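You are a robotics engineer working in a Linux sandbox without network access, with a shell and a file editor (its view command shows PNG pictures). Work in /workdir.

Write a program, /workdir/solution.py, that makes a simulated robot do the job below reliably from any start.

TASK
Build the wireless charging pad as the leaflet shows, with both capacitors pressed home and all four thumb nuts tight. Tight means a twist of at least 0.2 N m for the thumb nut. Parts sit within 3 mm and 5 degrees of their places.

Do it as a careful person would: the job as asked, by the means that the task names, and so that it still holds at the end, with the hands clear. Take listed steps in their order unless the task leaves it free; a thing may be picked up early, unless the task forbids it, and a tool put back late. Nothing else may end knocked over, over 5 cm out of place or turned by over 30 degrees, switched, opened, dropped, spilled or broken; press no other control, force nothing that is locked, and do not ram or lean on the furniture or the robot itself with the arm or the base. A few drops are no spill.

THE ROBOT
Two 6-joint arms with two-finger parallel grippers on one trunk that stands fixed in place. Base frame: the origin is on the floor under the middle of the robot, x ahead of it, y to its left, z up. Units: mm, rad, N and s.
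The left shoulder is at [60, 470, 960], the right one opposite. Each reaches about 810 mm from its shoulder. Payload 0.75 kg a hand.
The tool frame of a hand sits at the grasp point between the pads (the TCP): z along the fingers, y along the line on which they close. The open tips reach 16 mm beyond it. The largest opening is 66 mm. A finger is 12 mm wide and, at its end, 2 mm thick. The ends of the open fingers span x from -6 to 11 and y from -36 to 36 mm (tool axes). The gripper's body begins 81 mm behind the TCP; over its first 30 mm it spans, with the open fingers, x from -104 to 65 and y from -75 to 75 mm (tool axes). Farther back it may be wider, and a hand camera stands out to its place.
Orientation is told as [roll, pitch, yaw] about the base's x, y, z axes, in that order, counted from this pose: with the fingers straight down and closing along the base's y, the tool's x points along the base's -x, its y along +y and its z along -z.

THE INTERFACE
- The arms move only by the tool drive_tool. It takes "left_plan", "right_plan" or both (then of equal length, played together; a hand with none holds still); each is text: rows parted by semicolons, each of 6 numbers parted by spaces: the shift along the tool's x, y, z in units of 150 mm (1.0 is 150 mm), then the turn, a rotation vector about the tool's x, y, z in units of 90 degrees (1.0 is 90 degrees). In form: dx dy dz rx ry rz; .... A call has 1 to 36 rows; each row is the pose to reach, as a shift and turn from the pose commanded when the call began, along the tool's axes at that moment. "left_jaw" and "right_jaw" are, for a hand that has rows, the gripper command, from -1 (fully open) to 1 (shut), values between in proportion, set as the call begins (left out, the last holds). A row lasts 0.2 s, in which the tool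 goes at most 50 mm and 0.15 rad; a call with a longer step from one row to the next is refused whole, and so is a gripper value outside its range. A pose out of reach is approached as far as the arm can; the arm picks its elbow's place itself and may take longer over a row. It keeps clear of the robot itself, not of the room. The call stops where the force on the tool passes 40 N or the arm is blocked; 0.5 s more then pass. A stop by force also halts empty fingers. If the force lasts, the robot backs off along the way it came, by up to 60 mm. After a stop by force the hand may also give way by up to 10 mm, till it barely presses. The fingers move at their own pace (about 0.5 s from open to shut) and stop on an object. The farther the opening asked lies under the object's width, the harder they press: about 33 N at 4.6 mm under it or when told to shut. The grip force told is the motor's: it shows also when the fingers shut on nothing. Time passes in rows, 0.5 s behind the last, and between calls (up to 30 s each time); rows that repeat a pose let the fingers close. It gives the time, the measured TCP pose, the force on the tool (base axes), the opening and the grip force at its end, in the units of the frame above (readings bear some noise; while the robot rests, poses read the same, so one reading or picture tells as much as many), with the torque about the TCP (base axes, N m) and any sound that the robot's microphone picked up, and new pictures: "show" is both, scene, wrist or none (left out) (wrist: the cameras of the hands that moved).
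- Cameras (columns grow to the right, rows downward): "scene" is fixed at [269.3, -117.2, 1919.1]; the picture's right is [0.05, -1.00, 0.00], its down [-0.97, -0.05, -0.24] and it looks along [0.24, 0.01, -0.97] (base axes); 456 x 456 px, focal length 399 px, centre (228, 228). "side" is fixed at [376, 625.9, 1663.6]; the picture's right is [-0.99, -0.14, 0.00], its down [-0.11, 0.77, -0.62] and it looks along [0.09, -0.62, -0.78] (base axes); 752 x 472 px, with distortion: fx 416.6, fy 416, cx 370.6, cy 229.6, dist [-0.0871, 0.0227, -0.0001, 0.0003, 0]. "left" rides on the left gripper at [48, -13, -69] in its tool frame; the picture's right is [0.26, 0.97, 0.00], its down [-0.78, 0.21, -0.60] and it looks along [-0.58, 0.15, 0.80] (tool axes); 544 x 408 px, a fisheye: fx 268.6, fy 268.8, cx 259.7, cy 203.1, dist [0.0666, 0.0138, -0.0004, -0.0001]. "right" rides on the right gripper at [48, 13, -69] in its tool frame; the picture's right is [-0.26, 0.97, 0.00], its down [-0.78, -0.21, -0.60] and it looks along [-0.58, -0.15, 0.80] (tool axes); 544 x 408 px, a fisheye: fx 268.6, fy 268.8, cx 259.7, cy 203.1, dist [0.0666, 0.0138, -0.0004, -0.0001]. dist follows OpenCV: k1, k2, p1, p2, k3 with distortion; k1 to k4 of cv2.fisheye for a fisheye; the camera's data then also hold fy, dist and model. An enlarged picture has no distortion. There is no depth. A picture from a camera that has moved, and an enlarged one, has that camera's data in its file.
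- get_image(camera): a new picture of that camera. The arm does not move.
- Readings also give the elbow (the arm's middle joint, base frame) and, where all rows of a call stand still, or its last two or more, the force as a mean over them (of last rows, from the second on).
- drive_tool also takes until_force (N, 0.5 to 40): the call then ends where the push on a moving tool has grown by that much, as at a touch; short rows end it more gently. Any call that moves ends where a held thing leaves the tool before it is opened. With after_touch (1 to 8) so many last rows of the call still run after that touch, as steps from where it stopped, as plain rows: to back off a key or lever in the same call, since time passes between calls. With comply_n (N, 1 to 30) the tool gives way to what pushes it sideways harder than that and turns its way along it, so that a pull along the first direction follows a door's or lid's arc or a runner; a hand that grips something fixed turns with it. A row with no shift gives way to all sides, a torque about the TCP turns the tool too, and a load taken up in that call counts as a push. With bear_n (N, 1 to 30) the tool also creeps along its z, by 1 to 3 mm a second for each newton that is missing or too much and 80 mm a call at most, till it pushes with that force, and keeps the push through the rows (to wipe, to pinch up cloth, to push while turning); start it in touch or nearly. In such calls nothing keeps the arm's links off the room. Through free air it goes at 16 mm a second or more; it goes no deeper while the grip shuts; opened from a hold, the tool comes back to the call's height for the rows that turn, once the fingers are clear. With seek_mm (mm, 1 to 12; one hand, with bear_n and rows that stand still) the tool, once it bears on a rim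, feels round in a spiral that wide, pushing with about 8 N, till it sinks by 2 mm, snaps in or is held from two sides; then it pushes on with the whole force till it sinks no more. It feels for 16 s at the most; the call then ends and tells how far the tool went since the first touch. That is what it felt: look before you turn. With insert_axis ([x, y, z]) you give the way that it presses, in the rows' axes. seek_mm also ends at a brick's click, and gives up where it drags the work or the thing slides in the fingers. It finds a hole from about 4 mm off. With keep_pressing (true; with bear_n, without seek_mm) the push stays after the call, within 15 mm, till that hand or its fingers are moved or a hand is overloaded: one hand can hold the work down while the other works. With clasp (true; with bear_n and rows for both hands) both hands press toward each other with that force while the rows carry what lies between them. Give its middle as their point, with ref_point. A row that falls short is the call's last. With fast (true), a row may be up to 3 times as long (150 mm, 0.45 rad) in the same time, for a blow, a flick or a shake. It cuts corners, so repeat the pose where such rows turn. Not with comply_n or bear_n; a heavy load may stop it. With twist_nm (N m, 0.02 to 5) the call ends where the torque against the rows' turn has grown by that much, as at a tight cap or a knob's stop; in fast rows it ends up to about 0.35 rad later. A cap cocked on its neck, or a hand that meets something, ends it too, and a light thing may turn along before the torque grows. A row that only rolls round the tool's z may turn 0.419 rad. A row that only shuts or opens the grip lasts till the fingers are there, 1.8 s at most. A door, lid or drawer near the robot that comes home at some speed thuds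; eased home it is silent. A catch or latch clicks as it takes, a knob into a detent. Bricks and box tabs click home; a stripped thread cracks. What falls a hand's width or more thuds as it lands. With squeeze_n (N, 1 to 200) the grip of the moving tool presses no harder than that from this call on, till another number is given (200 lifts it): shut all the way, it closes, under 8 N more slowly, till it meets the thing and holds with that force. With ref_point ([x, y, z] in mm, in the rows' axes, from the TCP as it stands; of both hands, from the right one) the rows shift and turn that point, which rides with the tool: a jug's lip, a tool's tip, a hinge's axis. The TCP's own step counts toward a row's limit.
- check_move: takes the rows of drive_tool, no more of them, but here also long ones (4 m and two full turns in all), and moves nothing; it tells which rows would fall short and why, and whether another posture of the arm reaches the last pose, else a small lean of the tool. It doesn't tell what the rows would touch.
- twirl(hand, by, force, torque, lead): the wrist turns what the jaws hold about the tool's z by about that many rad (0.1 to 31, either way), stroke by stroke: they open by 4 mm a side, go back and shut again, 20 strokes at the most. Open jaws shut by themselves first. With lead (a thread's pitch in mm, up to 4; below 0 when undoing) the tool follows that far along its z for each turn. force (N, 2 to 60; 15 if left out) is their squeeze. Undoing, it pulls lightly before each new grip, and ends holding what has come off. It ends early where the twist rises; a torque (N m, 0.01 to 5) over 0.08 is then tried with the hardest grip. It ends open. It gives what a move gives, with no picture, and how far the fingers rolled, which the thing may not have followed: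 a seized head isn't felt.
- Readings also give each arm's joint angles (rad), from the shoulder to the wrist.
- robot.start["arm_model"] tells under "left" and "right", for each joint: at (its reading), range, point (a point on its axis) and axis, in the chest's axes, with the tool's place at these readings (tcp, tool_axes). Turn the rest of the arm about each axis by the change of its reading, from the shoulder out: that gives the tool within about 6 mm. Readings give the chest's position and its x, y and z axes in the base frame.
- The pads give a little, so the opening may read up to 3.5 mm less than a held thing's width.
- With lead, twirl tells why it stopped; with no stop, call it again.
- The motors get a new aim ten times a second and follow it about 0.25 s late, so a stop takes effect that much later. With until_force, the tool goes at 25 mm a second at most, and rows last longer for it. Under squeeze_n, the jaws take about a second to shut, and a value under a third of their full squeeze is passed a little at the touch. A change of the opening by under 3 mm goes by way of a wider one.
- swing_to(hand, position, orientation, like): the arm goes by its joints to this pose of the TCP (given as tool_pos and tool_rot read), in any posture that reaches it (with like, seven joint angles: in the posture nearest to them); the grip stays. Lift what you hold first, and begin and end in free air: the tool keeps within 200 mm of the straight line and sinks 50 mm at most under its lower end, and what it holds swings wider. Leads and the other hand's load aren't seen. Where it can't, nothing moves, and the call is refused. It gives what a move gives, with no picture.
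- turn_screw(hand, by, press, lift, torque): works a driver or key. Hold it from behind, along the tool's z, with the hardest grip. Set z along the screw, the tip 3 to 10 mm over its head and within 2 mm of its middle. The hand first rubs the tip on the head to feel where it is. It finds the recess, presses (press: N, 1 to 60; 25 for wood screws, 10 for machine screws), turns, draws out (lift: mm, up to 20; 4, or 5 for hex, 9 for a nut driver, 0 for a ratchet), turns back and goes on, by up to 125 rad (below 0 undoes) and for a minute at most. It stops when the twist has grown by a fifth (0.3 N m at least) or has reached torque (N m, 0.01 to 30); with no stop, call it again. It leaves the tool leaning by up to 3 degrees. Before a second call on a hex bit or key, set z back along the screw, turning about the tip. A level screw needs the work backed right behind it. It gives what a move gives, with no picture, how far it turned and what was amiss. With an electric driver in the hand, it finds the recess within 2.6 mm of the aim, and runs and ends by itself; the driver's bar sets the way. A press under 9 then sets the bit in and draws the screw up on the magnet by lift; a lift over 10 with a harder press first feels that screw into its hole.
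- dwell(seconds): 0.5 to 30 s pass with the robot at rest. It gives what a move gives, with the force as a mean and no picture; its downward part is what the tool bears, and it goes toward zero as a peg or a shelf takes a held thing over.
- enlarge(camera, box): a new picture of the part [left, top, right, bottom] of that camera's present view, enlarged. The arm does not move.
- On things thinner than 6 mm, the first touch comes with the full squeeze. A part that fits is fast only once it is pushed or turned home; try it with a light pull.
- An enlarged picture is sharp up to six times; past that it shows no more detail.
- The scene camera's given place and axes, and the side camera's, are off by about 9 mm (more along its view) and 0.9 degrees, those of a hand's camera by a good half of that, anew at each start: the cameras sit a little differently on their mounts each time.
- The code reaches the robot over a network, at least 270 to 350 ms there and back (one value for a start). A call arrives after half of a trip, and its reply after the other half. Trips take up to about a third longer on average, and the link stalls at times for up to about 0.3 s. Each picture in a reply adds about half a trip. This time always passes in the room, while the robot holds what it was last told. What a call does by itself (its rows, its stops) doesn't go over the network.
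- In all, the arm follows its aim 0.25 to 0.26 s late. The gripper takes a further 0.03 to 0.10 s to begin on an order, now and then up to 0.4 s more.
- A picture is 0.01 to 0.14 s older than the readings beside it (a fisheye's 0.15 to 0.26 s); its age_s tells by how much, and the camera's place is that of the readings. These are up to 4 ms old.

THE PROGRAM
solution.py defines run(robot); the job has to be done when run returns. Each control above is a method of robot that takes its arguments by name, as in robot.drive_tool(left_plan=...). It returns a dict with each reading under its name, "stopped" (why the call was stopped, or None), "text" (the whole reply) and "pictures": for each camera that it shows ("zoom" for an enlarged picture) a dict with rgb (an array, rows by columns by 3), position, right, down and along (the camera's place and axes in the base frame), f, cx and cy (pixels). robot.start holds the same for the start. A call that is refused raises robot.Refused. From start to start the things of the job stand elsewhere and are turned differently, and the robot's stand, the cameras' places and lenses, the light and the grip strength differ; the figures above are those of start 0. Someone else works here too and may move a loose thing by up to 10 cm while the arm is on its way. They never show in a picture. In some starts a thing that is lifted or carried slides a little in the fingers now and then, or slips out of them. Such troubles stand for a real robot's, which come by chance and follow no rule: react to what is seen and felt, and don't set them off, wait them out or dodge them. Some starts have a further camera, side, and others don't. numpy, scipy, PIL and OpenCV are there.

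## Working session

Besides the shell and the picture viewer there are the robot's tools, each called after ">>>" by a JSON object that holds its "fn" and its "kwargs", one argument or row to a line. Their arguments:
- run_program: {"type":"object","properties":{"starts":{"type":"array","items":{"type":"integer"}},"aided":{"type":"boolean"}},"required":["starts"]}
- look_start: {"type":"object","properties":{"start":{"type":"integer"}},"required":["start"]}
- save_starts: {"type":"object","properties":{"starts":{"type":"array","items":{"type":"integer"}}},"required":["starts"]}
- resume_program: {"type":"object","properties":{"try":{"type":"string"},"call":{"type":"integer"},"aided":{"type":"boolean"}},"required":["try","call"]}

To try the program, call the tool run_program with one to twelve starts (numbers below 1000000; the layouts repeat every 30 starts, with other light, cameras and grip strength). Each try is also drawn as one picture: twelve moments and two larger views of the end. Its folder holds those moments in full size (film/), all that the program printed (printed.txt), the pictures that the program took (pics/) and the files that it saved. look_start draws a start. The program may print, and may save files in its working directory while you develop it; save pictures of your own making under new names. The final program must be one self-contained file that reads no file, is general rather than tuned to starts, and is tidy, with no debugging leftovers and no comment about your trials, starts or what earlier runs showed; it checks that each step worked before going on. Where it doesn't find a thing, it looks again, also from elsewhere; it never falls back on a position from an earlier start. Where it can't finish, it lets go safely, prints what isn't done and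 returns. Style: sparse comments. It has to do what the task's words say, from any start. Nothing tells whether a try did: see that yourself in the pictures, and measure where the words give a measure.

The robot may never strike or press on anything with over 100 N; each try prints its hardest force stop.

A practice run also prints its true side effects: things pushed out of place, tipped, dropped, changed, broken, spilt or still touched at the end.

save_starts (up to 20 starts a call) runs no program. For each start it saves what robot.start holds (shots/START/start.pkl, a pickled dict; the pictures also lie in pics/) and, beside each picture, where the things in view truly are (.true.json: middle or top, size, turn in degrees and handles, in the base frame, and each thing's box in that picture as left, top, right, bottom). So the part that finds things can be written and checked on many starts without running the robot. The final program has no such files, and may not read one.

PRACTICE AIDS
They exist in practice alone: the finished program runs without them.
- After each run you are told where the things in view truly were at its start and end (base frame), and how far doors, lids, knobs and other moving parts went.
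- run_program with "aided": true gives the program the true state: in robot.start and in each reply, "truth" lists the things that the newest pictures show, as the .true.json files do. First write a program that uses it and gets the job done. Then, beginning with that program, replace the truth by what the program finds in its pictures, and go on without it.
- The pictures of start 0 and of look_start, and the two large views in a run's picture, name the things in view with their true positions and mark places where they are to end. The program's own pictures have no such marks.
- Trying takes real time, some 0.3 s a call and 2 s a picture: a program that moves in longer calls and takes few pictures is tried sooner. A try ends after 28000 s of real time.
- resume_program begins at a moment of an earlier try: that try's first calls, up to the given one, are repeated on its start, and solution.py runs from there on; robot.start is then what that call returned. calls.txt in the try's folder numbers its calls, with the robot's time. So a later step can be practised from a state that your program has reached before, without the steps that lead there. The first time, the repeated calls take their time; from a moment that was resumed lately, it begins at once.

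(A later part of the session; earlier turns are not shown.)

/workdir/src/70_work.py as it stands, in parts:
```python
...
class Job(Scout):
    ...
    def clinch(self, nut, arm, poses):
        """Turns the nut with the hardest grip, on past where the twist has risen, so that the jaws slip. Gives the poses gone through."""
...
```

>>> {"fn": "run_program", "kwargs": {
  "starts": [81,83,87,89,60,63,64,65,68,70,75,76]
}}

```text
start 81: the program ran to its end; ended at 2165 s after 687 calls; force stops 0; side effects: none; picture: runs/027_start81/film.png
truly, at the start (base frame, mm): pad base middle [568.0, 28.0, 774.0], turned -85.0 degrees; ferrite bar middle [553.0, 509.0, 746.0], turned -91.0 degrees; ferrite bar middle [478.0, 494.0, 746.0], turned -112.0 degrees; ferrite bar middle [407.0, 268.0, 746.0], turned 98.0 degrees; ferrite bar middle [448.0, 212.0, 751.0], turned 82.0 degrees; ferrite bar middle [544.0, 408.0, 751.0], turned -30.0 degrees; ferrite bar middle [420.0, 97.0, 746.0], turned -99.0 degrees; copper coil middle [631.0, 260.0, 757.0], turned -90.0 degrees; clear cover middle [641.0, -225.0, 770.0], turned -90.0 degrees; spacer middle [416.0, -170.0, 760.0], turned -126.0 degrees; spacer middle [486.0, -175.0, 765.0], turned 110.0 degrees; spacer middle [556.0, -442.0, 760.0], turned 133.0 degrees; spacer middle [446.0, -320.0, 765.0], turned -79.0 degrees; film capacitor middle [764.0, 354.0, 758.0], turned -42.0 degrees; film capacitor middle [659.0, 477.0, 758.0], turned -32.0 degrees; thumb nut middle [400.0, -348.0, 747.0], turned 66.0 degrees
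truly, at the end (base frame, mm): pad base middle [476.0, 3.0, 774.0], turned -90.0 degrees; ferrite bar middle [412.0, 28.0, 757.0], turned 150.0 degrees; ferrite bar middle [452.0, -43.0, 757.0], turned -90.0 degrees; ferrite bar middle [493.0, 27.0, 757.0], turned 29.0 degrees; ferrite bar middle [411.0, -20.0, 757.0], turned -150.0 degrees; ferrite bar middle [453.0, 50.0, 757.0], turned -90.0 degrees; ferrite bar middle [493.0, -20.0, 757.0], turned 150.0 degrees; copper coil middle [468.0, 3.0, 775.0], turned -90.0 degrees; clear cover middle [452.0, 4.0, 802.0], turned -90.0 degrees; spacer middle [381.0, -70.0, 771.0], turned -127.0 degrees; spacer middle [383.0, 78.0, 771.0], turned 107.0 degrees; spacer middle [521.0, -71.0, 771.0], turned 178.0 degrees; spacer middle [523.0, 77.0, 771.0], turned 72.0 degrees; film capacitor middle [572.0, 63.0, 770.0], turned -91.0 degrees; film capacitor middle [572.0, -58.0, 770.0], turned -90.0 degrees; thumb nut middle [382.0, -70.0, 802.0], turned 72.0 degrees

start 83: the program ran to its end; ended at 2489 s after 791 calls; force stops 0; side effects: none; picture: runs/027_start83/film.png
truly, at the start (base frame, mm): pad base middle [483.0, -99.0, 774.0], turned -85.0 degrees; ferrite bar middle [544.0, 342.0, 746.0], turned -111.0 degrees; ferrite bar middle [309.0, 42.0, 746.0], turned -67.0 degrees; ferrite bar middle [501.0, 240.0, 751.0], turned 102.0 degrees; ferrite bar middle [397.0, 346.0, 746.0], turned 98.0 degrees; ferrite bar middle [400.0, 88.0, 751.0], turned -157.0 degrees; ferrite bar middle [402.0, 166.0, 751.0], turned -126.0 degrees; copper coil middle [531.0, 110.0, 757.0], turned -90.0 degrees; clear cover middle [541.0, -375.0, 770.0], turned -90.0 degrees; spacer middle [442.0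, -578.0, 760.0], turned -63.0 degrees; spacer middle [317.0, -75.0, 760.0], turned 159.0 degrees; spacer middle [314.0, -204.0, 760.0], turned -11.0 degrees; spacer middle [437.0, -257.0, 765.0], turned 38.0 degrees; film capacitor middle [296.0, 182.0, 758.0], turned 74.0 degrees; film capacitor middle [500.0, 337.0, 758.0], turned 96.0 degrees; thumb nut middle [312.0, -478.0, 747.0], turned 34.0 degrees
truly, at the end (base frame, mm): pad base middle [415.0, -76.0, 774.0], turned -88.0 degrees; ferrite bar middle [431.0, -52.0, 757.0], turned 31.0 degrees; ferrite bar middle [392.0, -123.0, 757.0], turned 91.0 degrees; ferrite bar middle [390.0, -29.0, 757.0], turned -89.0 degrees; ferrite bar middle [432.0, -98.0, 757.0], turned 151.0 degrees; ferrite bar middle [350.0, -54.0, 757.0], turned 151.0 degrees; copper coil middle [407.0, -76.0, 775.0], turned -88.0 degrees; clear cover middle [391.0, -75.0, 802.0], turned -89.0 degrees; spacer middle [323.0, -152.0, 771.0], turned -1.0 degrees; spacer middle [463.0, -148.0, 771.0], turned 146.0 degrees; spacer middle [319.0, -5.0, 771.0], turned 6.0 degrees; spacer middle [460.0, 0.0, 771.0], turned 98.0 degrees; film capacitor middle [513.0, -133.0, 770.0], turned 92.0 degrees; film capacitor middle [510.0, -13.0, 770.0], turned -89.0 degrees; thumb nut middle [323.0, -152.0, 802.0], turned 59.0 degrees; thumb nut middle [319.0, -4.0, 802.0], turned 109.0 degrees

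start 87: the program ran to its end; ended at 1709 s after 558 calls; force stops 0; side effects: none; picture: runs/027_start87/film.png
truly, at the start (base frame, mm): pad base middle [493.0, 31.0, 774.0], turned -90.0 degrees; ferrite bar middle [373.0, 513.0, 746.0], turned 31.0 degrees; ferrite bar middle [399.0, 400.0, 751.0], turned 48.0 degrees; ferrite bar middle [547.0, 363.0, 751.0], turned -173.0 degrees; ferrite bar middle [304.0, 348.0, 746.0], turned -43.0 degrees; ferrite bar middle [337.0, 83.0, 746.0], turned 106.0 degrees; ferrite bar middle [412.0, 247.0, 751.0], turned 97.0 degrees; copper coil middle [531.0, 260.0, 757.0], turned -90.0 degrees; clear cover middle [533.0, -220.0, 770.0], turned -93.0 degrees; spacer middle [525.0, -333.0, 765.0], turned -130.0 degrees; spacer middle [396.0, -219.0, 765.0], turned 151.0 degrees; spacer middle [390.0, -286.0, 765.0], turned 35.0 degrees; spacer middle [405.0, -338.0, 765.0], turned -47.0 degrees; film capacitor middle [706.0, 365.0, 758.0], turned 37.0 degrees; film capacitor middle [475.0, 375.0, 763.0], turned 161.0 degrees; thumb nut middle [397.0, -149.0, 752.0], turned 165.0 degrees
truly, at the end (base frame, mm): pad base middle [413.0, 19.0, 774.0], turned -89.0 degrees; ferrite bar middle [349.0, -6.0, 757.0], turned 31.0 degrees; ferrite bar middle [430.0, 43.0, 757.0], turned -149.0 degrees; ferrite bar middle [431.0, -4.0, 757.0], turned 151.0 degrees; ferrite bar middle [349.0, 42.0, 757.0], turned -29.0 degrees; ferrite bar middle [390.0, -28.0, 757.0], turned -89.0 degrees; copper coil middle [406.0, 19.0, 775.0], turned -89.0 degrees; clear cover middle [389.0, 19.0, 802.0], turned -89.0 degrees; spacer middle [318.0, 92.0, 771.0], turned -100.0 degrees; spacer middle [461.0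, -54.0, 771.0], turned 165.0 degrees; spacer middle [458.0, 94.0, 771.0], turned -171.0 degrees; spacer middle [320.0, -57.0, 771.0], turned 0.0 degrees; film capacitor middle [510.0, -39.0, 770.0], turned -89.0 degrees; film capacitor middle [508.0, 81.0, 771.0], turned -89.0 degrees; thumb nut middle [460.0, -54.0, 802.0], turned -35.0 degrees; thumb nut middle [458.0, 94.0, 802.0], turned -38.0 degrees

start 89: the program ran to its end; ended at 386 s after 122 calls; force stops 0; side effects: none; picture: runs/027_start89/film.png
truly, at the start (base frame, mm): pad base middle [541.0, 101.0, 774.0], turned -85.0 degrees; ferrite bar middle [412.0, 511.0, 746.0], turned 173.0 degrees; ferrite bar middle [361.0, 444.0, 746.0], turned 103.0 degrees; ferrite bar middle [345.0, 205.0, 746.0], turned 78.0 degrees; ferrite bar middle [432.0, 268.0, 751.0], turned 169.0 degrees; ferrite bar middle [740.0, 421.0, 746.0], turned 131.0 degrees; ferrite bar middle [537.0, 463.0, 751.0], turned 151.0 degrees; copper coil middle [581.0, 310.0, 757.0], turned -90.0 degrees; clear cover middle [603.0, -175.0, 770.0], turned -88.0 degrees; spacer middle [521.0, -288.0, 765.0], turned 177.0 degrees; spacer middle [450.0, -279.0, 765.0], turned 157.0 degrees; spacer middle [541.0, -356.0, 760.0], turned -173.0 degrees; spacer middle [367.0, -234.0, 760.0], turned -156.0 degrees; film capacitor middle [524.0, 528.0, 758.0], turned 66.0 degrees; film capacitor middle [747.0, 531.0, 758.0], turned -43.0 degrees; thumb nut middle [408.0, -153.0, 752.0], turned 163.0 degrees
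truly, at the end (base frame, mm): pad base middle [430.0, 63.0, 774.0], turned -86.0 degrees; ferrite bar middle [412.0, 511.0, 746.0], turned 173.0 degrees; ferrite bar middle [361.0, 444.0, 746.0], turned 103.0 degrees; ferrite bar middle [345.0, 205.0, 746.0], turned 78.0 degrees; ferrite bar middle [432.0, 268.0, 751.0], turned 169.0 degrees; ferrite bar middle [740.0, 421.0, 746.0], turned 131.0 degrees; ferrite bar middle [537.0, 463.0, 751.0], turned 151.0 degrees; copper coil middle [581.0, 310.0, 757.0], turned -90.0 degrees; clear cover middle [603.0, -175.0, 770.0], turned -88.0 degrees; spacer middle [521.0, -288.0, 765.0], turned 177.0 degrees; spacer middle [450.0, -279.0, 765.0], turned 157.0 degrees; spacer middle [541.0, -356.0, 760.0], turned -173.0 degrees; spacer middle [367.0, -234.0, 760.0], turned -156.0 degrees; film capacitor middle [524.0, 528.0, 758.0], turned 66.0 degrees; film capacitor middle [747.0, 531.0, 758.0], turned -43.0 degrees; thumb nut middle [408.0, -153.0, 752.0], turned 163.0 degrees
Not done: the base could not be drawn within reach.

start 60: the program ran to its end; ended at 1767 s after 432 calls; force stops 0; side effects: none; picture: runs/027_start60/film.png
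truly, at the start (base frame, mm): pad base middle [600.0, -60.0, 774.0], turned -90.0 degrees; ferrite bar middle [557.0, 282.0, 751.0], turned 179.0 degrees; ferrite bar middle [474.0, 133.0, 751.0], turned 28.0 degrees; ferrite bar middle [730.0, 383.0, 746.0], turned -82.0 degrees; ferrite bar middle [401.0, 302.0, 746.0], turned -122.0 degrees; ferrite bar middle [573.0, 381.0, 746.0], turned 62.0 degrees; ferrite bar middle [411.0, -14.0, 746.0], turned 66.0 degrees; copper coil middle [637.0, 164.0, 757.0], turned -4.0 degrees; clear cover middle [641.0, -325.0, 770.0], turned -90.0 degrees; spacer middle [433.0, -94.0, 760.0], turned 159.0 degrees; spacer middle [501.0, -393.0, 765.0], turned -157.0 degrees; spacer middle [548.0, -177.0, 760.0], turned 69.0 degrees; spacer middle [533.0, -525.0, 760.0], turned -164.0 degrees; film capacitor middle [493.0, 328.0, 764.0], turned -77.0 degrees; film capacitor middle [648.0, 379.0, 758.0], turned -49.0 degrees; thumb nut middle [527.0, -272.0, 752.0], turned 39.0 degrees
truly, at the end (base frame, mm): pad base middle [481.0, -25.0, 774.0], turned -91.0 degrees; ferrite bar middle [458.0, 23.0, 757.0], turned 88.0 degrees; ferrite bar middle [457.0, -71.0, 757.0], turned -91.0 degrees; ferrite bar middle [784.0, 392.0, 746.0], turned -82.0 degrees; ferrite bar middle [498.0, -49.0, 757.0], turned 149.0 degrees; ferrite bar middle [417.0, 0.0, 757.0], turned 149.0 degrees; ferrite bar middle [416.0, -46.0, 757.0], turned 28.0 degrees; copper coil middle [637.0, 164.0, 757.0], turned -4.0 degrees; clear cover middle [641.0, -325.0, 770.0], turned -90.0 degrees; spacer middle [480.0, -171.0, 760.0], turned 144.0 degrees; spacer middle [501.0, -393.0, 765.0], turned -157.0 degrees; spacer middle [548.0, -177.0, 760.0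], turned 69.0 degrees; spacer middle [533.0, -525.0, 760.0], turned -164.0 degrees; film capacitor middle [493.0, 328.0, 764.0], turned -77.0 degrees; film capacitor middle [648.0, 379.0, 758.0], turned -49.0 degrees; thumb nut middle [527.0, -272.0, 752.0], turned 39.0 degrees
Not done: not every ferrite bar is fitted.

start 63: the program ran to its end; ended at 2093 s after 657 calls; force stops 0; side effects: none; picture: runs/027_start63/film.png
truly, at the start (base frame, mm): pad base middle [446.0, -54.0, 774.0], turned -93.0 degrees; ferrite bar middle [280.0, 403.0, 746.0], turned -79.0 degrees; ferrite bar middle [394.0, 302.0, 751.0], turned -5.0 degrees; ferrite bar middle [623.0, 181.0, 746.0], turned 0.0 degrees; ferrite bar middle [511.0, 381.0, 746.0], turned 162.0 degrees; ferrite bar middle [280.0, -123.0, 746.0], turned 88.0 degrees; ferrite bar middle [325.0, 251.0, 751.0], turned -153.0 degrees; copper coil middle [481.0, 160.0, 757.0], turned -90.0 degrees; clear cover middle [491.0, -325.0, 770.0], turned -90.0 degrees; spacer middle [441.0, -444.0, 765.0], turned -134.0 degrees; spacer middle [309.0, -261.0, 765.0], turned -72.0 degrees; spacer middle [349.0, -256.0, 765.0], turned 2.0 degrees; spacer middle [564.0, -206.0, 765.0], turned 76.0 degrees; film capacitor middle [346.0, 407.0, 758.0], turned 77.0 degrees; film capacitor middle [653.0, 273.0, 758.0], turned 53.0 degrees; thumb nut middle [265.0, -491.0, 747.0], turned -5.0 degrees
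truly, at the end (base frame, mm): pad base middle [411.0, -28.0, 774.0], turned -94.0 degrees; ferrite bar middle [345.0, -47.0, 757.0], turned -154.0 degrees; ferrite bar middle [349.0, 0.0, 757.0], turned -34.0 degrees; ferrite bar middle [427.0, -53.0, 757.0], turned -34.0 degrees; ferrite bar middle [391.0, 20.0, 757.0], turned 86.0 degrees; ferrite bar middle [430.0, -6.0, 757.0], turned 26.0 degrees; ferrite bar middle [384.0, -74.0, 757.0], turned -94.0 degrees; copper coil middle [404.0, -28.0, 775.0], turned -94.0 degrees; clear cover middle [388.0, -26.0, 802.0], turned -94.0 degrees; spacer middle [323.0, 53.0, 771.0], turned -76.0 degrees; spacer middle [453.0, -105.0, 771.0], turned -76.0 degrees; spacer middle [313.0, -95.0, 771.0], turned 30.0 degrees; spacer middle [463.0, 43.0, 771.0], turned 89.0 degrees; film capacitor middle [511.0, 26.0, 771.0], turned -94.0 degrees; film capacitor middle [503.0, -94.0, 770.0], turned -94.0 degrees; thumb nut middle [313.0, -95.0, 802.0], turned 26.0 degrees

start 64: the program ran to its end; ended at 2496 s after 911 calls; force stops 0; side effects: none; picture: runs/027_start64/film.png
truly, at the start (base frame, mm): pad base middle [589.0, 78.0, 774.0], turned -88.0 degrees; ferrite bar middle [489.0, 391.0, 751.0], turned 140.0 degrees; ferrite bar middle [704.0, 513.0, 746.0], turned -1.0 degrees; ferrite bar middle [573.0, 538.0, 746.0], turned -68.0 degrees; ferrite bar middle [420.0, 85.0, 746.0], turned 118.0 degrees; ferrite bar middle [476.0, 254.0, 751.0], turned -81.0 degrees; ferrite bar middle [432.0, 178.0, 746.0], turned -152.0 degrees; copper coil middle [631.0, 310.0, 757.0], turned -90.0 degrees; clear cover middle [641.0, -175.0, 770.0], turned -90.0 degrees; spacer middle [422.0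, -194.0, 760.0], turned -52.0 degrees; spacer middle [503.0, -234.0, 765.0], turned -102.0 degrees; spacer middle [419.0, -107.0, 760.0], turned 158.0 degrees; spacer middle [396.0, -154.0, 760.0], turned 65.0 degrees; film capacitor middle [470.0, 533.0, 758.0], turned -17.0 degrees; film capacitor middle [568.0, 436.0, 763.0], turned -113.0 degrees; thumb nut middle [424.0, -339.0, 747.0], turned 62.0 degrees
truly, at the end (base frame, mm): pad base middle [482.0, 59.0, 774.0], turned -87.0 degrees; ferrite bar middle [419.0, 32.0, 757.0], turned -147.0 degrees; ferrite bar middle [500.0, 36.0, 757.0], turned -27.0 degrees; ferrite bar middle [417.0, 79.0, 757.0], turned -27.0 degrees; ferrite bar middle [461.0, 11.0, 757.0], turned 93.0 degrees; ferrite bar middle [498.0, 83.0, 757.0], turned 33.0 degrees; ferrite bar middle [456.0, 105.0, 757.0], turned -87.0 degrees; copper coil middle [475.0, 58.0, 775.0], turned -87.0 degrees; clear cover middle [459.0, 58.0, 802.0], turned -87.0 degrees; spacer middle [385.0, 128.0, 771.0], turned 84.0 degrees; spacer middle [532.0, -12.0, 771.0], turned 6.0 degrees; spacer middle [524.0, 135.0, 771.0], turned 101.0 degrees; spacer middle [392.0, -20.0, 771.0], turned 82.0 degrees; film capacitor middle [581.0, 5.0, 772.0], turned 92.0 degrees; film capacitor middle [575.0, 124.0, 770.0], turned -87.0 degrees; thumb nut middle [392.0, -20.0, 802.0], turned 75.0 degrees

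start 65: the program ran to its end; ended at 1958 s after 618 calls; force stops 0; side effects: none; picture: runs/027_start65/film.png
truly, at the start (base frame, mm): pad base middle [542.0, -2.0, 774.0], turned -86.0 degrees; ferrite bar middle [517.0, 336.0, 751.0], turned -52.0 degrees; ferrite bar middle [415.0, 283.0, 751.0], turned -167.0 degrees; ferrite bar middle [607.0, 425.0, 746.0], turned 10.0 degrees; ferrite bar middle [395.0, 429.0, 746.0], turned 146.0 degrees; ferrite bar middle [379.0, 32.0, 746.0], turned -53.0 degrees; ferrite bar middle [354.0, 210.0, 746.0], turned 43.0 degrees; copper coil middle [581.0, 210.0, 757.0], turned -90.0 degrees; clear cover middle [591.0, -275.0, 770.0], turned -90.0 degrees; spacer middle [382.0, -106.0, 760.0], turned -156.0 degrees; spacer middle [465.0, -128.0, 760.0], turned 33.0 degrees; spacer middle [435.0, -505.0, 760.0], turned -129.0 degrees; spacer middle [570.0, -154.0, 765.0], turned 129.0 degrees; film capacitor middle [447.0, 425.0, 750.0], turned -156.0 degrees; film capacitor middle [369.0, 139.0, 762.0], turned 150.0 degrees; thumb nut middle [447.0, -311.0, 752.0], turned 116.0 degrees
truly, at the end (base frame, mm): pad base middle [429.0, 6.0, 774.0], turned -91.0 degrees; ferrite bar middle [446.0, 29.0, 757.0], turned -151.0 degrees; ferrite bar middle [405.0, -41.0, 757.0], turned -91.0 degrees; ferrite bar middle [446.0, -18.0, 757.0], turned -31.0 degrees; ferrite bar middle [365.0, 30.0, 757.0], turned 149.0 degrees; ferrite bar middle [406.0, 53.0, 757.0], turned -91.0 degrees; ferrite bar middle [365.0, -17.0, 757.0], turned -151.0 degrees; copper coil middle [421.0, 6.0, 775.0], turned -90.0 degrees; clear cover middle [406.0, 7.0, 802.0], turned -90.0 degrees; spacer middle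 [475.0, -69.0, 771.0], turned -154.0 degrees; spacer middle [336.0, 81.0, 771.0], turned 70.0 degrees; spacer middle [335.0, -67.0, 771.0], turned -71.0 degrees; spacer middle [475.0, 79.0, 771.0], turned -171.0 degrees; film capacitor middle [524.0, -55.0, 770.0], turned -90.0 degrees; film capacitor middle [526.0, 66.0, 771.0], turned 89.0 degrees; thumb nut middle [475.0, -68.0, 802.0], turned 74.0 degrees

start 68: the program ran to its end; ended at 1950 s after 633 calls; force stops 0; side effects: none; picture: runs/027_start68/film.png
truly, at the start (base frame, mm): pad base middle [539.0, -17.0, 774.0], turned -94.0 degrees; ferrite bar middle [480.0, 429.0, 746.0], turned 21.0 degrees; ferrite bar middle [447.0, 322.0, 751.0], turned 172.0 degrees; ferrite bar middle [346.0, 322.0, 751.0], turned 103.0 degrees; ferrite bar middle [296.0, 147.0, 746.0], turned 109.0 degrees; ferrite bar middle [376.0, 26.0, 746.0], turned -12.0 degrees; ferrite bar middle [327.0, -96.0, 746.0], turned 168.0 degrees; copper coil middle [531.0, 210.0, 757.0], turned -90.0 degrees; clear cover middle [553.0, -276.0, 770.0], turned -89.0 degrees; spacer middle [373.0, -23.0, 760.0], turned -64.0 degrees; spacer middle [314.0, -419.0, 760.0], turned 42.0 degrees; spacer middle [304.0, -216.0, 760.0], turned 55.0 degrees; spacer middle [468.0, -468.0, 760.0], turned 149.0 degrees; film capacitor middle [725.0, 296.0, 758.0], turned -126.0 degrees; film capacitor middle [681.0, 412.0, 758.0], turned -140.0 degrees; thumb nut middle [315.0, 40.0, 747.0], turned -172.0 degrees
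truly, at the end (base frame, mm): pad base middle [409.0, 5.0, 774.0], turned -89.0 degrees; ferrite bar middle [425.0, 29.0, 757.0], turned -149.0 degrees; ferrite bar middle [384.0, 52.0, 757.0], turned 91.0 degrees; ferrite bar middle [426.0, -18.0, 757.0], turned -29.0 degrees; ferrite bar middle [344.0, 27.0, 757.0], turned 151.0 degrees; ferrite bar middle [345.0, -20.0, 757.0], turned -149.0 degrees; ferrite bar middle [386.0, -42.0, 757.0], turned 91.0 degrees; copper coil middle [402.0, 5.0, 775.0], turned -89.0 degrees; clear cover middle [385.0, 5.0, 802.0], turned -89.0 degrees; spacer middle [454.0, 80.0, 771.0], turned 57.0 degrees; spacer middle [316.0, -71.0, 771.0], turned 89.0 degrees; spacer middle [456.0, -68.0, 771.0], turned 57.0 degrees; spacer middle [314.0, 76.0, 771.0], turned -104.0 degrees; film capacitor middle [506.0, -53.0, 770.0], turned -88.0 degrees; film capacitor middle [504.0, 67.0, 771.0], turned 91.0 degrees; thumb nut middle [454.0, 80.0, 802.0], turned 127.0 degrees

start 70: the program ran to its end; ended at 1933 s after 630 calls; force stops 0; side effects: none; picture: runs/027_start70/film.png
truly, at the start (base frame, mm): pad base middle [535.0, 85.0, 774.0], turned -98.0 degrees; ferrite bar middle [459.0, 589.0, 746.0], turned -92.0 degrees; ferrite bar middle [371.0, 167.0, 746.0], turned -134.0 degrees; ferrite bar middle [533.0, 449.0, 751.0], turned 119.0 degrees; ferrite bar middle [474.0, 434.0, 751.0], turned 151.0 degrees; ferrite bar middle [430.0, 292.0, 751.0], turned 0.0 degrees; ferrite bar middle [749.0, 349.0, 746.0], turned -27.0 degrees; copper coil middle [581.0, 310.0, 757.0], turned -90.0 degrees; clear cover middle [591.0, -175.0, 770.0], turned -90.0 degrees; spacer middle [351.0, 119.0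, 760.0], turned -15.0 degrees; spacer middle [347.0, -288.0, 760.0], turned -159.0 degrees; spacer middle [453.0, -398.0, 760.0], turned -13.0 degrees; spacer middle [368.0, -219.0, 760.0], turned -113.0 degrees; film capacitor middle [609.0, 527.0, 758.0], turned -56.0 degrees; film capacitor middle [762.0, 425.0, 758.0], turned 53.0 degrees; thumb nut middle [463.0, -324.0, 747.0], turned 80.0 degrees
truly, at the end (base frame, mm): pad base middle [428.0, 52.0, 774.0], turned -91.0 degrees; ferrite bar middle [364.0, 76.0, 757.0], turned 149.0 degrees; ferrite bar middle [405.0, 100.0, 757.0], turned -91.0 degrees; ferrite bar middle [363.0, 30.0, 757.0], turned -151.0 degrees; ferrite bar middle [403.0, 5.0, 757.0], turned 89.0 degrees; ferrite bar middle [444.0, 28.0, 757.0], turned -31.0 degrees; ferrite bar middle [445.0, 75.0, 757.0], turned 29.0 degrees; copper coil middle [420.0, 52.0, 775.0], turned -91.0 degrees; clear cover middle [403.0, 53.0, 802.0], turned -91.0 degrees; spacer middle [476.0, 125.0, 771.0], turned -2.0 degrees; spacer middle [333.0, -20.0, 771.0], turned -130.0 degrees; spacer middle [473.0, -22.0, 771.0], turned 76.0 degrees; spacer middle [336.0, 128.0, 771.0], turned 19.0 degrees; film capacitor middle [525.0, 110.0, 770.0], turned -91.0 degrees; film capacitor middle [523.0, -10.0, 770.0], turned -91.0 degrees; thumb nut middle [333.0, -20.0, 802.0], turned 23.0 degrees

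start 75: the program ran to its end; ended at 340 s after 109 calls; force stops 0; side effects: none; picture: runs/027_start75/film.png
truly, at the start (base frame, mm): pad base middle [519.0, 84.0, 774.0], turned 78.0 degrees; ferrite bar middle [727.0, 471.0, 746.0], turned -81.0 degrees; ferrite bar middle [452.0, 429.0, 751.0], turned -133.0 degrees; ferrite bar middle [348.0, 596.0, 746.0], turned 141.0 degrees; ferrite bar middle [300.0, 320.0, 746.0], turned 86.0 degrees; ferrite bar middle [364.0, 410.0, 751.0], turned 106.0 degrees; ferrite bar middle [324.0, 165.0, 746.0], turned 132.0 degrees; copper coil middle [531.0, 310.0, 757.0], turned -90.0 degrees; clear cover middle [541.0, -175.0, 770.0], turned -90.0 degrees; spacer middle [310.0, -136.0, 760.0], turned -172.0 degrees; spacer middle [532.0, -293.0, 765.0], turned -90.0 degrees; spacer middle [309.0, -74.0, 760.0], turned -61.0 degrees; spacer middle [422.0, -217.0, 765.0], turned -134.0 degrees; film capacitor middle [428.0, 535.0, 758.0], turned -68.0 degrees; film capacitor middle [614.0, 516.0, 750.0], turned -23.0 degrees; thumb nut middle [342.0, 14.0, 747.0], turned -64.0 degrees
truly, at the end (base frame, mm): pad base middle [382.0, 58.0, 774.0], turned 85.0 degrees; ferrite bar middle [727.0, 471.0, 746.0], turned -81.0 degrees; ferrite bar middle [452.0, 429.0, 751.0], turned -133.0 degrees; ferrite bar middle [348.0, 596.0, 746.0], turned 141.0 degrees; ferrite bar middle [300.0, 320.0, 746.0], turned 86.0 degrees; ferrite bar middle [364.0, 410.0, 751.0], turned 106.0 degrees; ferrite bar middle [411.0, 360.0, 751.0], turned 165.0 degrees; copper coil middle [531.0, 310.0, 757.0], turned -90.0 degrees; clear cover middle [541.0, -176.0, 770.0], turned -90.0 degrees; spacer middle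 [310.0, -136.0, 760.0], turned -172.0 degrees; spacer middle [532.0, -294.0, 765.0], turned -90.0 degrees; spacer middle [309.0, -74.0, 760.0], turned -61.0 degrees; spacer middle [422.0, -218.0, 765.0], turned -134.0 degrees; film capacitor middle [428.0, 535.0, 758.0], turned -68.0 degrees; film capacitor middle [614.0, 516.0, 750.0], turned -23.0 degrees; thumb nut middle [403.0, 266.0, 752.0], turned -34.0 degrees
Not done: the base could not be drawn within reach.

start 76: the program ran to its end; ended at 1999 s after 631 calls; force stops 0; side effects: none; picture: runs/027_start76/film.png
truly, at the start (base frame, mm): pad base middle [500.0, 90.0, 774.0], turned -90.0 degrees; ferrite bar middle [644.0, 529.0, 746.0], turned 73.0 degrees; ferrite bar middle [689.0, 443.0, 746.0], turned -78.0 degrees; ferrite bar middle [485.0, 452.0, 751.0], turned 78.0 degrees; ferrite bar middle [362.0, 257.0, 751.0], turned -169.0 degrees; ferrite bar middle [474.0, 588.0, 746.0], turned -14.0 degrees; ferrite bar middle [390.0, 421.0, 751.0], turned -87.0 degrees; copper coil middle [531.0, 310.0, 757.0], turned -90.0 degrees; clear cover middle [541.0, -175.0, 770.0], turned -90.0 degrees; spacer middle [326.0, 132.0, 760.0], turned -158.0 degrees; spacer middle [349.0, 85.0, 760.0], turned -98.0 degrees; spacer middle [346.0, -344.0, 748.0], turned 179.0 degrees; spacer middle [320.0, -102.0, 760.0], turned -14.0 degrees; film capacitor middle [570.0, 478.0, 765.0], turned 114.0 degrees; film capacitor middle [339.0, 412.0, 764.0], turned -5.0 degrees; thumb nut middle [403.0, -385.0, 747.0], turned 126.0 degrees
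truly, at the end (base frame, mm): pad base middle [413.0, 58.0, 774.0], turned -88.0 degrees; ferrite bar middle [430.0, 34.0, 757.0], turned -29.0 degrees; ferrite bar middle [391.0, 10.0, 757.0], turned 92.0 degrees; ferrite bar middle [348.0, 80.0, 757.0], turned -28.0 degrees; ferrite bar middle [388.0, 104.0, 757.0], turned 92.0 degrees; ferrite bar middle [429.0, 82.0, 757.0], turned 32.0 degrees; ferrite bar middle [350.0, 32.0, 757.0], turned -148.0 degrees; copper coil middle [405.0, 57.0, 775.0], turned -88.0 degrees; clear cover middle [389.0, 58.0, 802.0], turned -89.0 degrees; spacer middle [458.0, 133.0, 771.0], turned -142.0 degrees; spacer middle [318.0, 129.0, 771.0], turned -97.0 degrees; spacer middle [462.0, -15.0, 771.0], turned 166.0 degrees; spacer middle [322.0, -18.0, 771.0], turned -14.0 degrees; film capacitor middle [508.0, 121.0, 770.0], turned 91.0 degrees; film capacitor middle [511.0, 1.0, 771.0], turned 91.0 degrees; thumb nut middle [321.0, -19.0, 802.0], turned 87.0 degrees
```

```bash
cd /workdir && cat o.sh; grep -v "^[0-9]* t[0-9]* \(base\|home\|sight\)" runs/027_start89/out.txt | tail -110
```

```text
#!/bin/bash
# o.sh run start lo hi [grep -v pattern]
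awk -v lo=$3 -v hi=$4 '$1>=lo && $1<=hi' runs/$(printf %03d $1)_start$2/out.txt | grep -v "CHECKPOINT" | grep -Ev "${5:-XXXX}" | sed -E 's/ t[0-9]+ / /; s/-0\.0/0/g; s/([ [])0\.0/\10/g; s/([ [-])0\./\1./g' | cut -c1-150
0 t0 CHECKPOINT
2 t2 CHECKPOINT
4 t10 first sight left fingers 0.84 0.91
19 t70 first sight right fingers 0.92 0.89
32 t124 found coil 0.83/1.58 (566,307,745 t0)
32 t124 found cover 0.72/1.39 (600,-179,759 t0)
32 t124 found capacitor 0.87/1.66 (749,526,761 t0) 0.87/1.62 (527,525,761 t0)
32 t124 found thumb nut 0.69/1.65 (367,108,747 t0) 0.66/1.62 (375,56,747 t0) 0.68/1.62 (357,0,747 t0) 0.66/1.61 (405,-156,752 t0)
32 t124 found spacer 0.93/1.61 (517,-292,765 t0) 0.96/1.61 (446,-282,765 t0) 0.98/1.60 (536,-359,760 t0) 0.92/1.59 (363,-236,760 t0)
32 t124 found ferrite bar 0.81/1.49 (414,509,746 t0) 0.75/1.46 (363,443,746 t0) 0.73/1.43 (345,203,746 t0) 0.76/1.41 (742,416,746 t0) 0.70/1.33 (539,460,751 t0) 0.64/1.28 (433,265,751 t0)
32 t124 CHECKPOINT
32 t124 carry thumb nut l(367,108,747 t0) w25 l0 q1.34 g9 -> l(428,344,752 t0) w25 l0 q1.74 g9 stop
34 t144 refit thumb nut 0.70 204 True [0.0 -0.8 0.2 -0.0 -0.0 0.0] 
36 t150 reached [-1.0 1.2 -0.6 0.0 0.3 -0.0]
37 t152 shut 23.40 of 24.70 32.90
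37 t152 held 0.82/0.57 180 px 1.5 NEW [0.4 -0.1 -1.7 -0.1 -0.9 -1.3] w 23.4
37 t152 skew [-1.6 0.8] [0.6 -0.4 -1.4 0.6 0.5 0.0]
39 t160 held 0.86/0.86 180 px 0.4  [0.2 -0.1 -0.2 0.0 0.3 -0.4] w 23.4
41 t164 down [-1.0 0.1 -0.6 0.1 0.0 -0.3]
44 t170 refit thumb nut 0.79 204 True [0.1 -0.2 0.2 0.0 -0.1 -0.0] 
44 t170 CHECKPOINT
44 t170 carry thumb nut l(375,56,747 t0) w25 l0 q1.07 g9 -> l(470,374,752 t0) w25 l0 q1.59 g9 stop
45 t176 refit thumb nut 0.64 200 True [-0.4 -0.8 0.1 -0.0 -0.0 -0.0] 
47 t182 reached [0.3 0.2 -0.3 -0.2 0.2 0.0]
48 t184 shut 23.80 of 24.70 33.10
48 t184 held 0.86/0.56 187 px 1.8 NEW [0.2 -0.2 -1.7 -0.2 -0.9 0.5] w 23.8
48 t184 skew [-1.4 0.9] [0.5 -0.5 -1.3 0.8 0.4 -0.0]
50 t193 held 0.81/0.80 188 px 0.4  [0.3 -0.0 -0.3 0.0 -0.3 -0.0] w 23.8
52 t198 down [-1.5 1.4 -1.1 0.1 0.4 -0.1]
55 t203 refit thumb nut 0.84 204 True [-0.2 0.5 0.2 0.0 -0.1 -0.0] 
55 t203 CHECKPOINT
55 t203 carry thumb nut r(357,0,747 t0) w25 l8 q1.00 g9 -> r(446,-124,752 t0) w25 l8 q1.24 g9 stop
57 t215 refit thumb nut 0.82 202 True [-0.5 -0.7 0.4 0.1 -0.1 -0.0] 
59 t221 reached [-0.6 -1.6 0.5 -0.0 -0.1 0.1]
60 t223 shut 23.40 of 24.70 33.30
60 t223 held 0.85/0.67 184 px 1.4 NEW [0.2 0.1 -1.2 0.2 -0.3 -1.9] w 23.4
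60 t223 skew [-0.9 0.2] [0.4 0.4 -0.8 -0.2 0.1 -0.0]
62 t230 held 0.93/0.92 184 px 0.2  [-0.2 -0.0 0.4 0.1 -0.4 -0.4] w 23.4
64 t235 down [0.8 0.6 0.2 0.0 -0.1 -0.3]
67 t241 refit thumb nut 0.77 207 True [2.0 0.5 0.3 0.0 -0.1 0.0] 
67 t241 CHECKPOINT
67 t241 slide left 0.25 [-111.4 -37.5 0.0 -0.0 0.0 -4.4]
71 t258 reached [-0.5 0.1 -2.3 -0.2 -0.2 -0.4]
72 t260 shut 19.60 of 20.00 33.10
73 t263 sliding [89.2 37.6 -0.0 0.0 -0.0 4.1] [6.9 8.6 0.8 -0.2 0.1 1.3] [-4.9 -6.0 0.0 0.0 0.0 -0.7]
74 t266 sliding [60.3 30.1 -0.0 0.0 -0.0 4.1] [-1.0 2.8 0.2 0.4 0.5 0.1] [-4.2 -8.0 0.0 0.0 0.0 -0.7]
75 t269 sliding [34.1 17.4 -0.0 0.0 -0.0 4.9] [1.1 -0.5 0.1 0.4 0.2 0.1] [-5.0 -7.6 0.0 0.0 0.0 -0.8]
76 t272 sliding [14.4 8.9 -0.0 0.0 -0.0 4.7] [2.9 1.7 -0.1 0.1 0.1 0.6] [-7.0 -8.8 0.0 0.0 0.0 -1.1]
77 t274 sliding [12.0 8.0 -0.0 0.0 -0.0 4.6] [7.1 4.4 0.0 0.3 0.1 1.7] [-12.0 -11.9 0.0 0.0 0.0 -1.9]
78 t277 sliding [9.1 7.1 -0.0 0.0 -0.0 4.3] [4.9 4.0 0.2 0.3 -0.2 0.7] [-15.4 -14.7 0.0 0.0 0.0 -2.3]
79 t280 sliding [4.1 3.6 -0.0 0.0 -0.0 4.2] [1.1 1.0 -0.1 0.3 0.1 0.0] [-16.2 -15.4 0.0 0.0 0.0 -2.3]
80 t282 sliding [-0.5 -0.2 -0.0 0.0 -0.0 4.0] [-1.7 -1.8 -0.0 0.5 0.4 0.0] [-15.0 -14.2 0.0 0.0 0.0 -2.3]
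83 t288 CHECKPOINT
83 t288 slide left 0.01 [0.0 0.5 0.0 -0.0 0.0 -4.1]
87 t299 reached [-0.6 1.5 -2.7 0.3 0.1 -0.1]
88 t301 shut 19.60 of 20.00 33.30
91 t307 CHECKPOINT
91 t307 slide left 0.00 [-0.0 0.1 0.0 -0.0 0.0 -4.0]
94 t315 reached [-0.1 0.3 -0.3 0.1 0.0 -0.1]
95 t318 shut 19.60 of 20.00 32.70
98 t324 CHECKPOINT
98 t324 slide left 0.00 [-0.3 0.0 0.0 -0.0 0.0 -3.9]
101 t332 reached [0.7 0.3 -0.3 0.0 0.2 -0.4]
102 t334 shut 19.60 of 20.00 32.80
105 t340 CHECKPOINT
105 t340 slide left 0.00 [0.4 0.0 0.0 -0.0 0.0 -4.0]
108 t349 reached [0.2 0.7 -0.5 -0.0 -0.0 -0.2]
109 t351 shut 19.60 of 20.00 33.50
112 t357 CHECKPOINT
112 t357 slide left 0.00 [-0.2 -0.7 0.0 -0.0 0.0 -3.8]
117 t372 reached [-1.1 0.1 0.2 -0.1 0.1 -0.2]
118 t374 shut 19.60 of 20.00 33.60
121 t380 CHECKPOINT
121 t380 CHECKPOINT
122 t385 END
```

```bash
cd /workdir && grep -v "^[0-9]* t[0-9]* \(base\|home\|sight\|found\)" runs/027_start75/out.txt | tail -75
```

```text
0 t0 CHECKPOINT
2 t2 CHECKPOINT
4 t9 first sight left fingers 0.89 0.90
19 t69 first sight right fingers 0.86 0.88
32 t123 CHECKPOINT
32 t123 carry thumb nut l(335,18,747 t0) w25 l0 q0.98 g9 -> l(396,269,752 t0) w25 l0 q1.72 g9 stop
34 t145 refit thumb nut 0.72 204 True [-0.9 0.2 0.2 -0.0 -0.1 0.0] 
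36 t150 reached [0.4 0.5 -0.5 0.1 0.1 -0.3]
37 t152 shut 23.90 of 24.70 21.10
37 t152 held 0.90/0.78 177 px 0.7 NEW [0.4 -0.2 -0.4 -0.1 -0.7 -0.8] w 23.9
37 t152 skew [-0.4 1.0] [0.1 -0.1 -0.3 0.9 0.5 -0.0]
39 t160 held 0.86/0.84 176 px 0.5  [0.3 -0.0 -0.3 -0.1 0.5 -0.8] w 23.9
41 t165 down [-1.4 0.8 0.3 0.3 0.1 -0.1]
44 t171 refit thumb nut 0.80 202 True [0.3 0.0 0.2 -0.0 -0.1 -0.0] 
44 t171 CHECKPOINT
44 t171 carry ferrite bar l(317,169,746 t0) w15 l0 q1.70 g9 -> l(402,365,751 t0) w15 l0 q1.86 g9 stop
45 t176 refit ferrite bar 0.76 229 True [-0.6 -0.1 -0.1 0.1 0.0 0.0] 
47 t181 reached [-0.4 0.8 -0.2 0.3 0.3 0.0]
48 t183 shut 14.00 of 15 21.40
48 t183 held 0.86/0.82 147 px 0.3 NEW [-0.1 0.0 0.2 -0.1 0.3 -0.2] w 14.0
48 t183 skew [0.3 -0.3] [-0.1 0.1 0.3 -0.2 -0.2 -0.0]
50 t191 held 0.89/0.88 147 px 0.2  [0.0 -0.1 0.0 -0.1 0.2 0.1] w 14.0
52 t195 down [-0.1 -0.6 -0.6 -0.2 0.0 0.2]
55 t201 refit ferrite bar 0.87 222 True [0.7 -0.1 -0.2 0.0 0.0 -0.2] 
55 t201 CHECKPOINT
55 t201 slide left 0.56 [-137.6 -21.3 0.0 0.0 -0.0 12.5]
60 t217 reached [-0.5 0.4 -0.3 -0.2 -0.1 0.1]
61 t219 shut 19.60 of 20.00 20.70
62 t221 sliding [114.5 22.7 -0.0 -0.0 0.0 -11.1] [5.8 8.1 0.2 0.3 -0.0 0.7] [-4.1 -5.7 0.0 0.0 0.0 -0.3]
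63 t224 sliding [91.2 20.1 -0.0 -0.0 0.0 -9.8] [5.1 5.5 -0.0 0.1 0.1 0.7] [-7.7 -9.5 0.0 0.0 0.0 -0.7]
64 t227 sliding [66.0 14.3 -0.0 -0.0 0.0 -9.0] [2.9 2.7 -0.1 0.2 -0.0 0.7] [-9.7 -11.4 0.0 0.0 0.0 -1.0]
65 t230 sliding [36.9 4.2 -0.0 -0.0 0.0 -8.6] [-1.0 -1.7 0.1 0.3 0.3 0.4] [-9.0 -10.2 0.0 0.0 0.0 -1.2]
66 t233 sliding [19.1 2.1 -0.0 -0.0 0.0 -7.5] [5.1 2.3 0.2 0.4 0.1 0.6] [-12.6 -11.9 0.0 0.0 0.0 -1.5]
67 t236 sliding [6.4 -0.3 -0.0 -0.0 0.0 -5.9] [-1.0 -0.2 -0.3 0.2 0.1 0.4] [-11.9 -11.7 0.0 0.0 0.0 -1.7]
68 t238 sliding [3.9 -1.0 -0.0 -0.0 0.0 -5.5] [1.2 -0.5 0.1 0.3 0.0 -0.2] [-12.8 -11.4 0.0 0.0 0.0 -1.7]
69 t240 sliding [1.4 -1.6 -0.0 -0.0 0.0 -4.9] [-0.2 -1.0 -0.1 0.3 0.0 -0.3] [-12.6 -10.7 0.0 0.0 0.0 -1.5]
72 t246 CHECKPOINT
72 t246 slide left 0.00 [-1.8 1.4 0.0 0.0 -0.0 4.8]
76 t260 reached [-0.8 0.8 -0.1 -0.1 0.1 -0.1]
77 t262 shut 19.70 of 20.00 21.20
80 t268 CHECKPOINT
80 t268 slide left 0.01 [-1.8 1.0 0.0 0.0 -0.0 4.9]
83 t276 reached [0.0 1.2 -0.4 0.2 0.1 -0.3]
84 t278 shut 19.60 of 20.00 21.00
87 t284 CHECKPOINT
87 t284 slide left 0.00 [-1.6 1.2 0.0 0.0 -0.0 4.9]
90 t293 reached [-0.1 1.1 0.5 -0.0 -0.2 0.0]
91 t295 shut 19.70 of 20.00 21.10
94 t301 CHECKPOINT
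94 t301 slide left 0.01 [-1.8 1.0 0.0 0.0 -0.0 4.9]
97 t310 reached [0.4 0.4 0.2 -0.0 0.1 -0.3]
98 t312 shut 19.60 of 20.00 21.20
101 t318 CHECKPOINT
101 t318 slide left 0.00 [-1.7 1.1 0.0 0.0 -0.0 4.9]
104 t327 reached [0.2 -0.1 0.4 -0.0 -0.1 -0.0]
105 t329 shut 19.70 of 20.00 21.20
108 t335 CHECKPOINT
108 t335 CHECKPOINT
109 t340 END
```

```bash
cd /workdir && grep -n "carry\|TROUBLE\|routes" runs/027_start60/out.txt | cut -d: -f2- | cut -c1-170 | head -70
```

```text
32 t125 carry spacer r(428,-96,760 t0) w16 l0 q1.02 g9 -> r(474,-171,760 t0) w16 l0 q1.11 g9 stop
43 t169 carry ferrite bar r(405,-15,746 t0) w15 l12 q0.99 g9 -> r(474,-267,751 t0) w15 l12 q1.61 g9 stop
72 t250 routes ferrite bar [8.8 0.1 3.8 0.9 3.6 0.4]
72 t250 carry ferrite bar r(475,-267,751 t0) w15 l6 q1.50 g9 -> r(411,-48,757 t0) w15 l6 q0.99 g9 seat
89 t303 routes ferrite bar [9.0 0.6 0.9 3.6 3.8]
89 t303 carry ferrite bar l(571,380,746 t0) w15 l12 q0.97 g9 -> l(412,-0,757 t0) w15 l12 q0.92 g9 seat
108 t372 routes ferrite bar [11.1 0.9 3.6 3.7]
108 t372 carry ferrite bar l(554,281,751 t0) w15 l12 q1.25 g9 -> l(453,22,757 t0) w15 l12 q0.72 g9 seat
122 t416 routes ferrite bar [10.0 3.0 10.9]
122 t416 carry ferrite bar l(398,302,746 t0) w15 l36 q1.76 g9 -> l(491,-50,757 t0) w15 l36 q0.77 g9 seat
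139 t473 routes ferrite bar [10.1 10.9]
139 t473 carry ferrite bar l(727,381,746 t0) w50 l30 q0.71 g5 -> l(420,411,746 t0) w50 l30 q1.50 g8 stop
144 t492 TROUBLE the jaws did not close on what was meant
146 t497 routes ferrite bar [10.4 10.9]
146 t497 carry ferrite bar l(727,380,746 t0) w50 l30 q0.65 g5 -> l(450,411,746 t0) w50 l30 q1.48 g8 stop
150 t520 routes ferrite bar [5.4 1000.0]
150 t520 carry ferrite bar l(470,132,751 t0) w15 l36 q1.32 g9 -> l(451,-72,757 t0) w15 l36 q0.67 g9 seat
176 t611 routes ferrite bar [1000.0]
179 t627 routes ferrite bar [1000.0]
179 t627 TROUBLE a ferrite bar is out of reach
181 t635 routes ferrite bar [1000.0]
184 t650 routes ferrite bar [1000.0]
184 t650 TROUBLE a ferrite bar is out of reach
186 t658 routes ferrite bar [1000.0]
189 t672 routes ferrite bar [1000.0]
189 t672 TROUBLE a ferrite bar is out of reach
191 t680 routes ferrite bar [1000.0]
194 t695 routes ferrite bar [1000.0]
194 t695 TROUBLE a ferrite bar is out of reach
196 t703 routes ferrite bar [1000.0]
199 t718 routes ferrite bar [1000.0]
199 t718 TROUBLE a ferrite bar is out of reach
201 t725 routes ferrite bar [1000.0]
204 t740 routes ferrite bar [1000.0]
204 t740 TROUBLE a ferrite bar is out of reach
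206 t748 routes ferrite bar [1000.0]
209 t763 routes ferrite bar [1000.0]
209 t763 TROUBLE a ferrite bar is out of reach
211 t770 routes ferrite bar [1000.0]
214 t785 routes ferrite bar [1000.0]
214 t785 TROUBLE a ferrite bar is out of reach
216 t793 routes ferrite bar [1000.0]
219 t808 routes ferrite bar [1000.0]
219 t808 TROUBLE a ferrite bar is out of reach
221 t815 routes ferrite bar [1000.0]
224 t830 routes ferrite bar [1000.0]
224 t830 TROUBLE a ferrite bar is out of reach
226 t838 routes ferrite bar [1000.0]
229 t852 routes ferrite bar [1000.0]
229 t852 TROUBLE a ferrite bar is out of reach
231 t860 routes ferrite bar [1000.0]
234 t874 routes ferrite bar [1000.0]
234 t874 TROUBLE a ferrite bar is out of reach
236 t882 routes ferrite bar [1000.0]
239 t898 routes ferrite bar [1000.0]
239 t898 TROUBLE a ferrite bar is out of reach
241 t905 routes ferrite bar [1000.0]
244 t920 routes ferrite bar [1000.0]
244 t920 TROUBLE a ferrite bar is out of reach
246 t928 routes ferrite bar [1000.0]
249 t943 routes ferrite bar [1000.0]
249 t943 TROUBLE a ferrite bar is out of reach
251 t951 routes ferrite bar [1000.0]
254 t966 routes ferrite bar [1000.0]
254 t966 TROUBLE a ferrite bar is out of reach
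256 t973 routes ferrite bar [1000.0]
259 t988 routes ferrite bar [1000.0]
259 t988 TROUBLE a ferrite bar is out of reach
261 t996 routes ferrite bar [1000.0]
264 t1011 routes ferrite bar [1000.0]
```

```bash
cd /workdir && for s in 81 83 87 63 64 65 68 70 76; do echo "== $s"; grep "TROUBLE\|HEARD" runs/027_start$s/out.txt | grep -v "snap" | cut -c1-150; grep -c "clinch.*tight" runs/027_start$s/out.txt;  grep -c "HEARD.*snap" runs/027_start$s/out.txt; done
```

```text
== 81
584 t1827 TROUBLE stopped in row 23 (left hand): the held thing left the tool; the commanded pose is now the measured one
4
2
== 83
4
2
== 87
4
2
== 63
184 t621 TROUBLE stopped in row 9 (left hand): the held thing left the tool; the commanded pose is now the measured one
4
2
== 64
12
1
== 65
6
1
== 68
164 t536 TROUBLE stopped in row 7 (left hand): the held thing left the tool; the commanded pose is now the measured one
4
2
== 70
238 t749 TROUBLE the jaws did not close on what was meant
246 t772 TROUBLE the jaws did not close on what was meant
4
2
== 76
144 t482 TROUBLE the jaws did not close on what was meant
5
1
```

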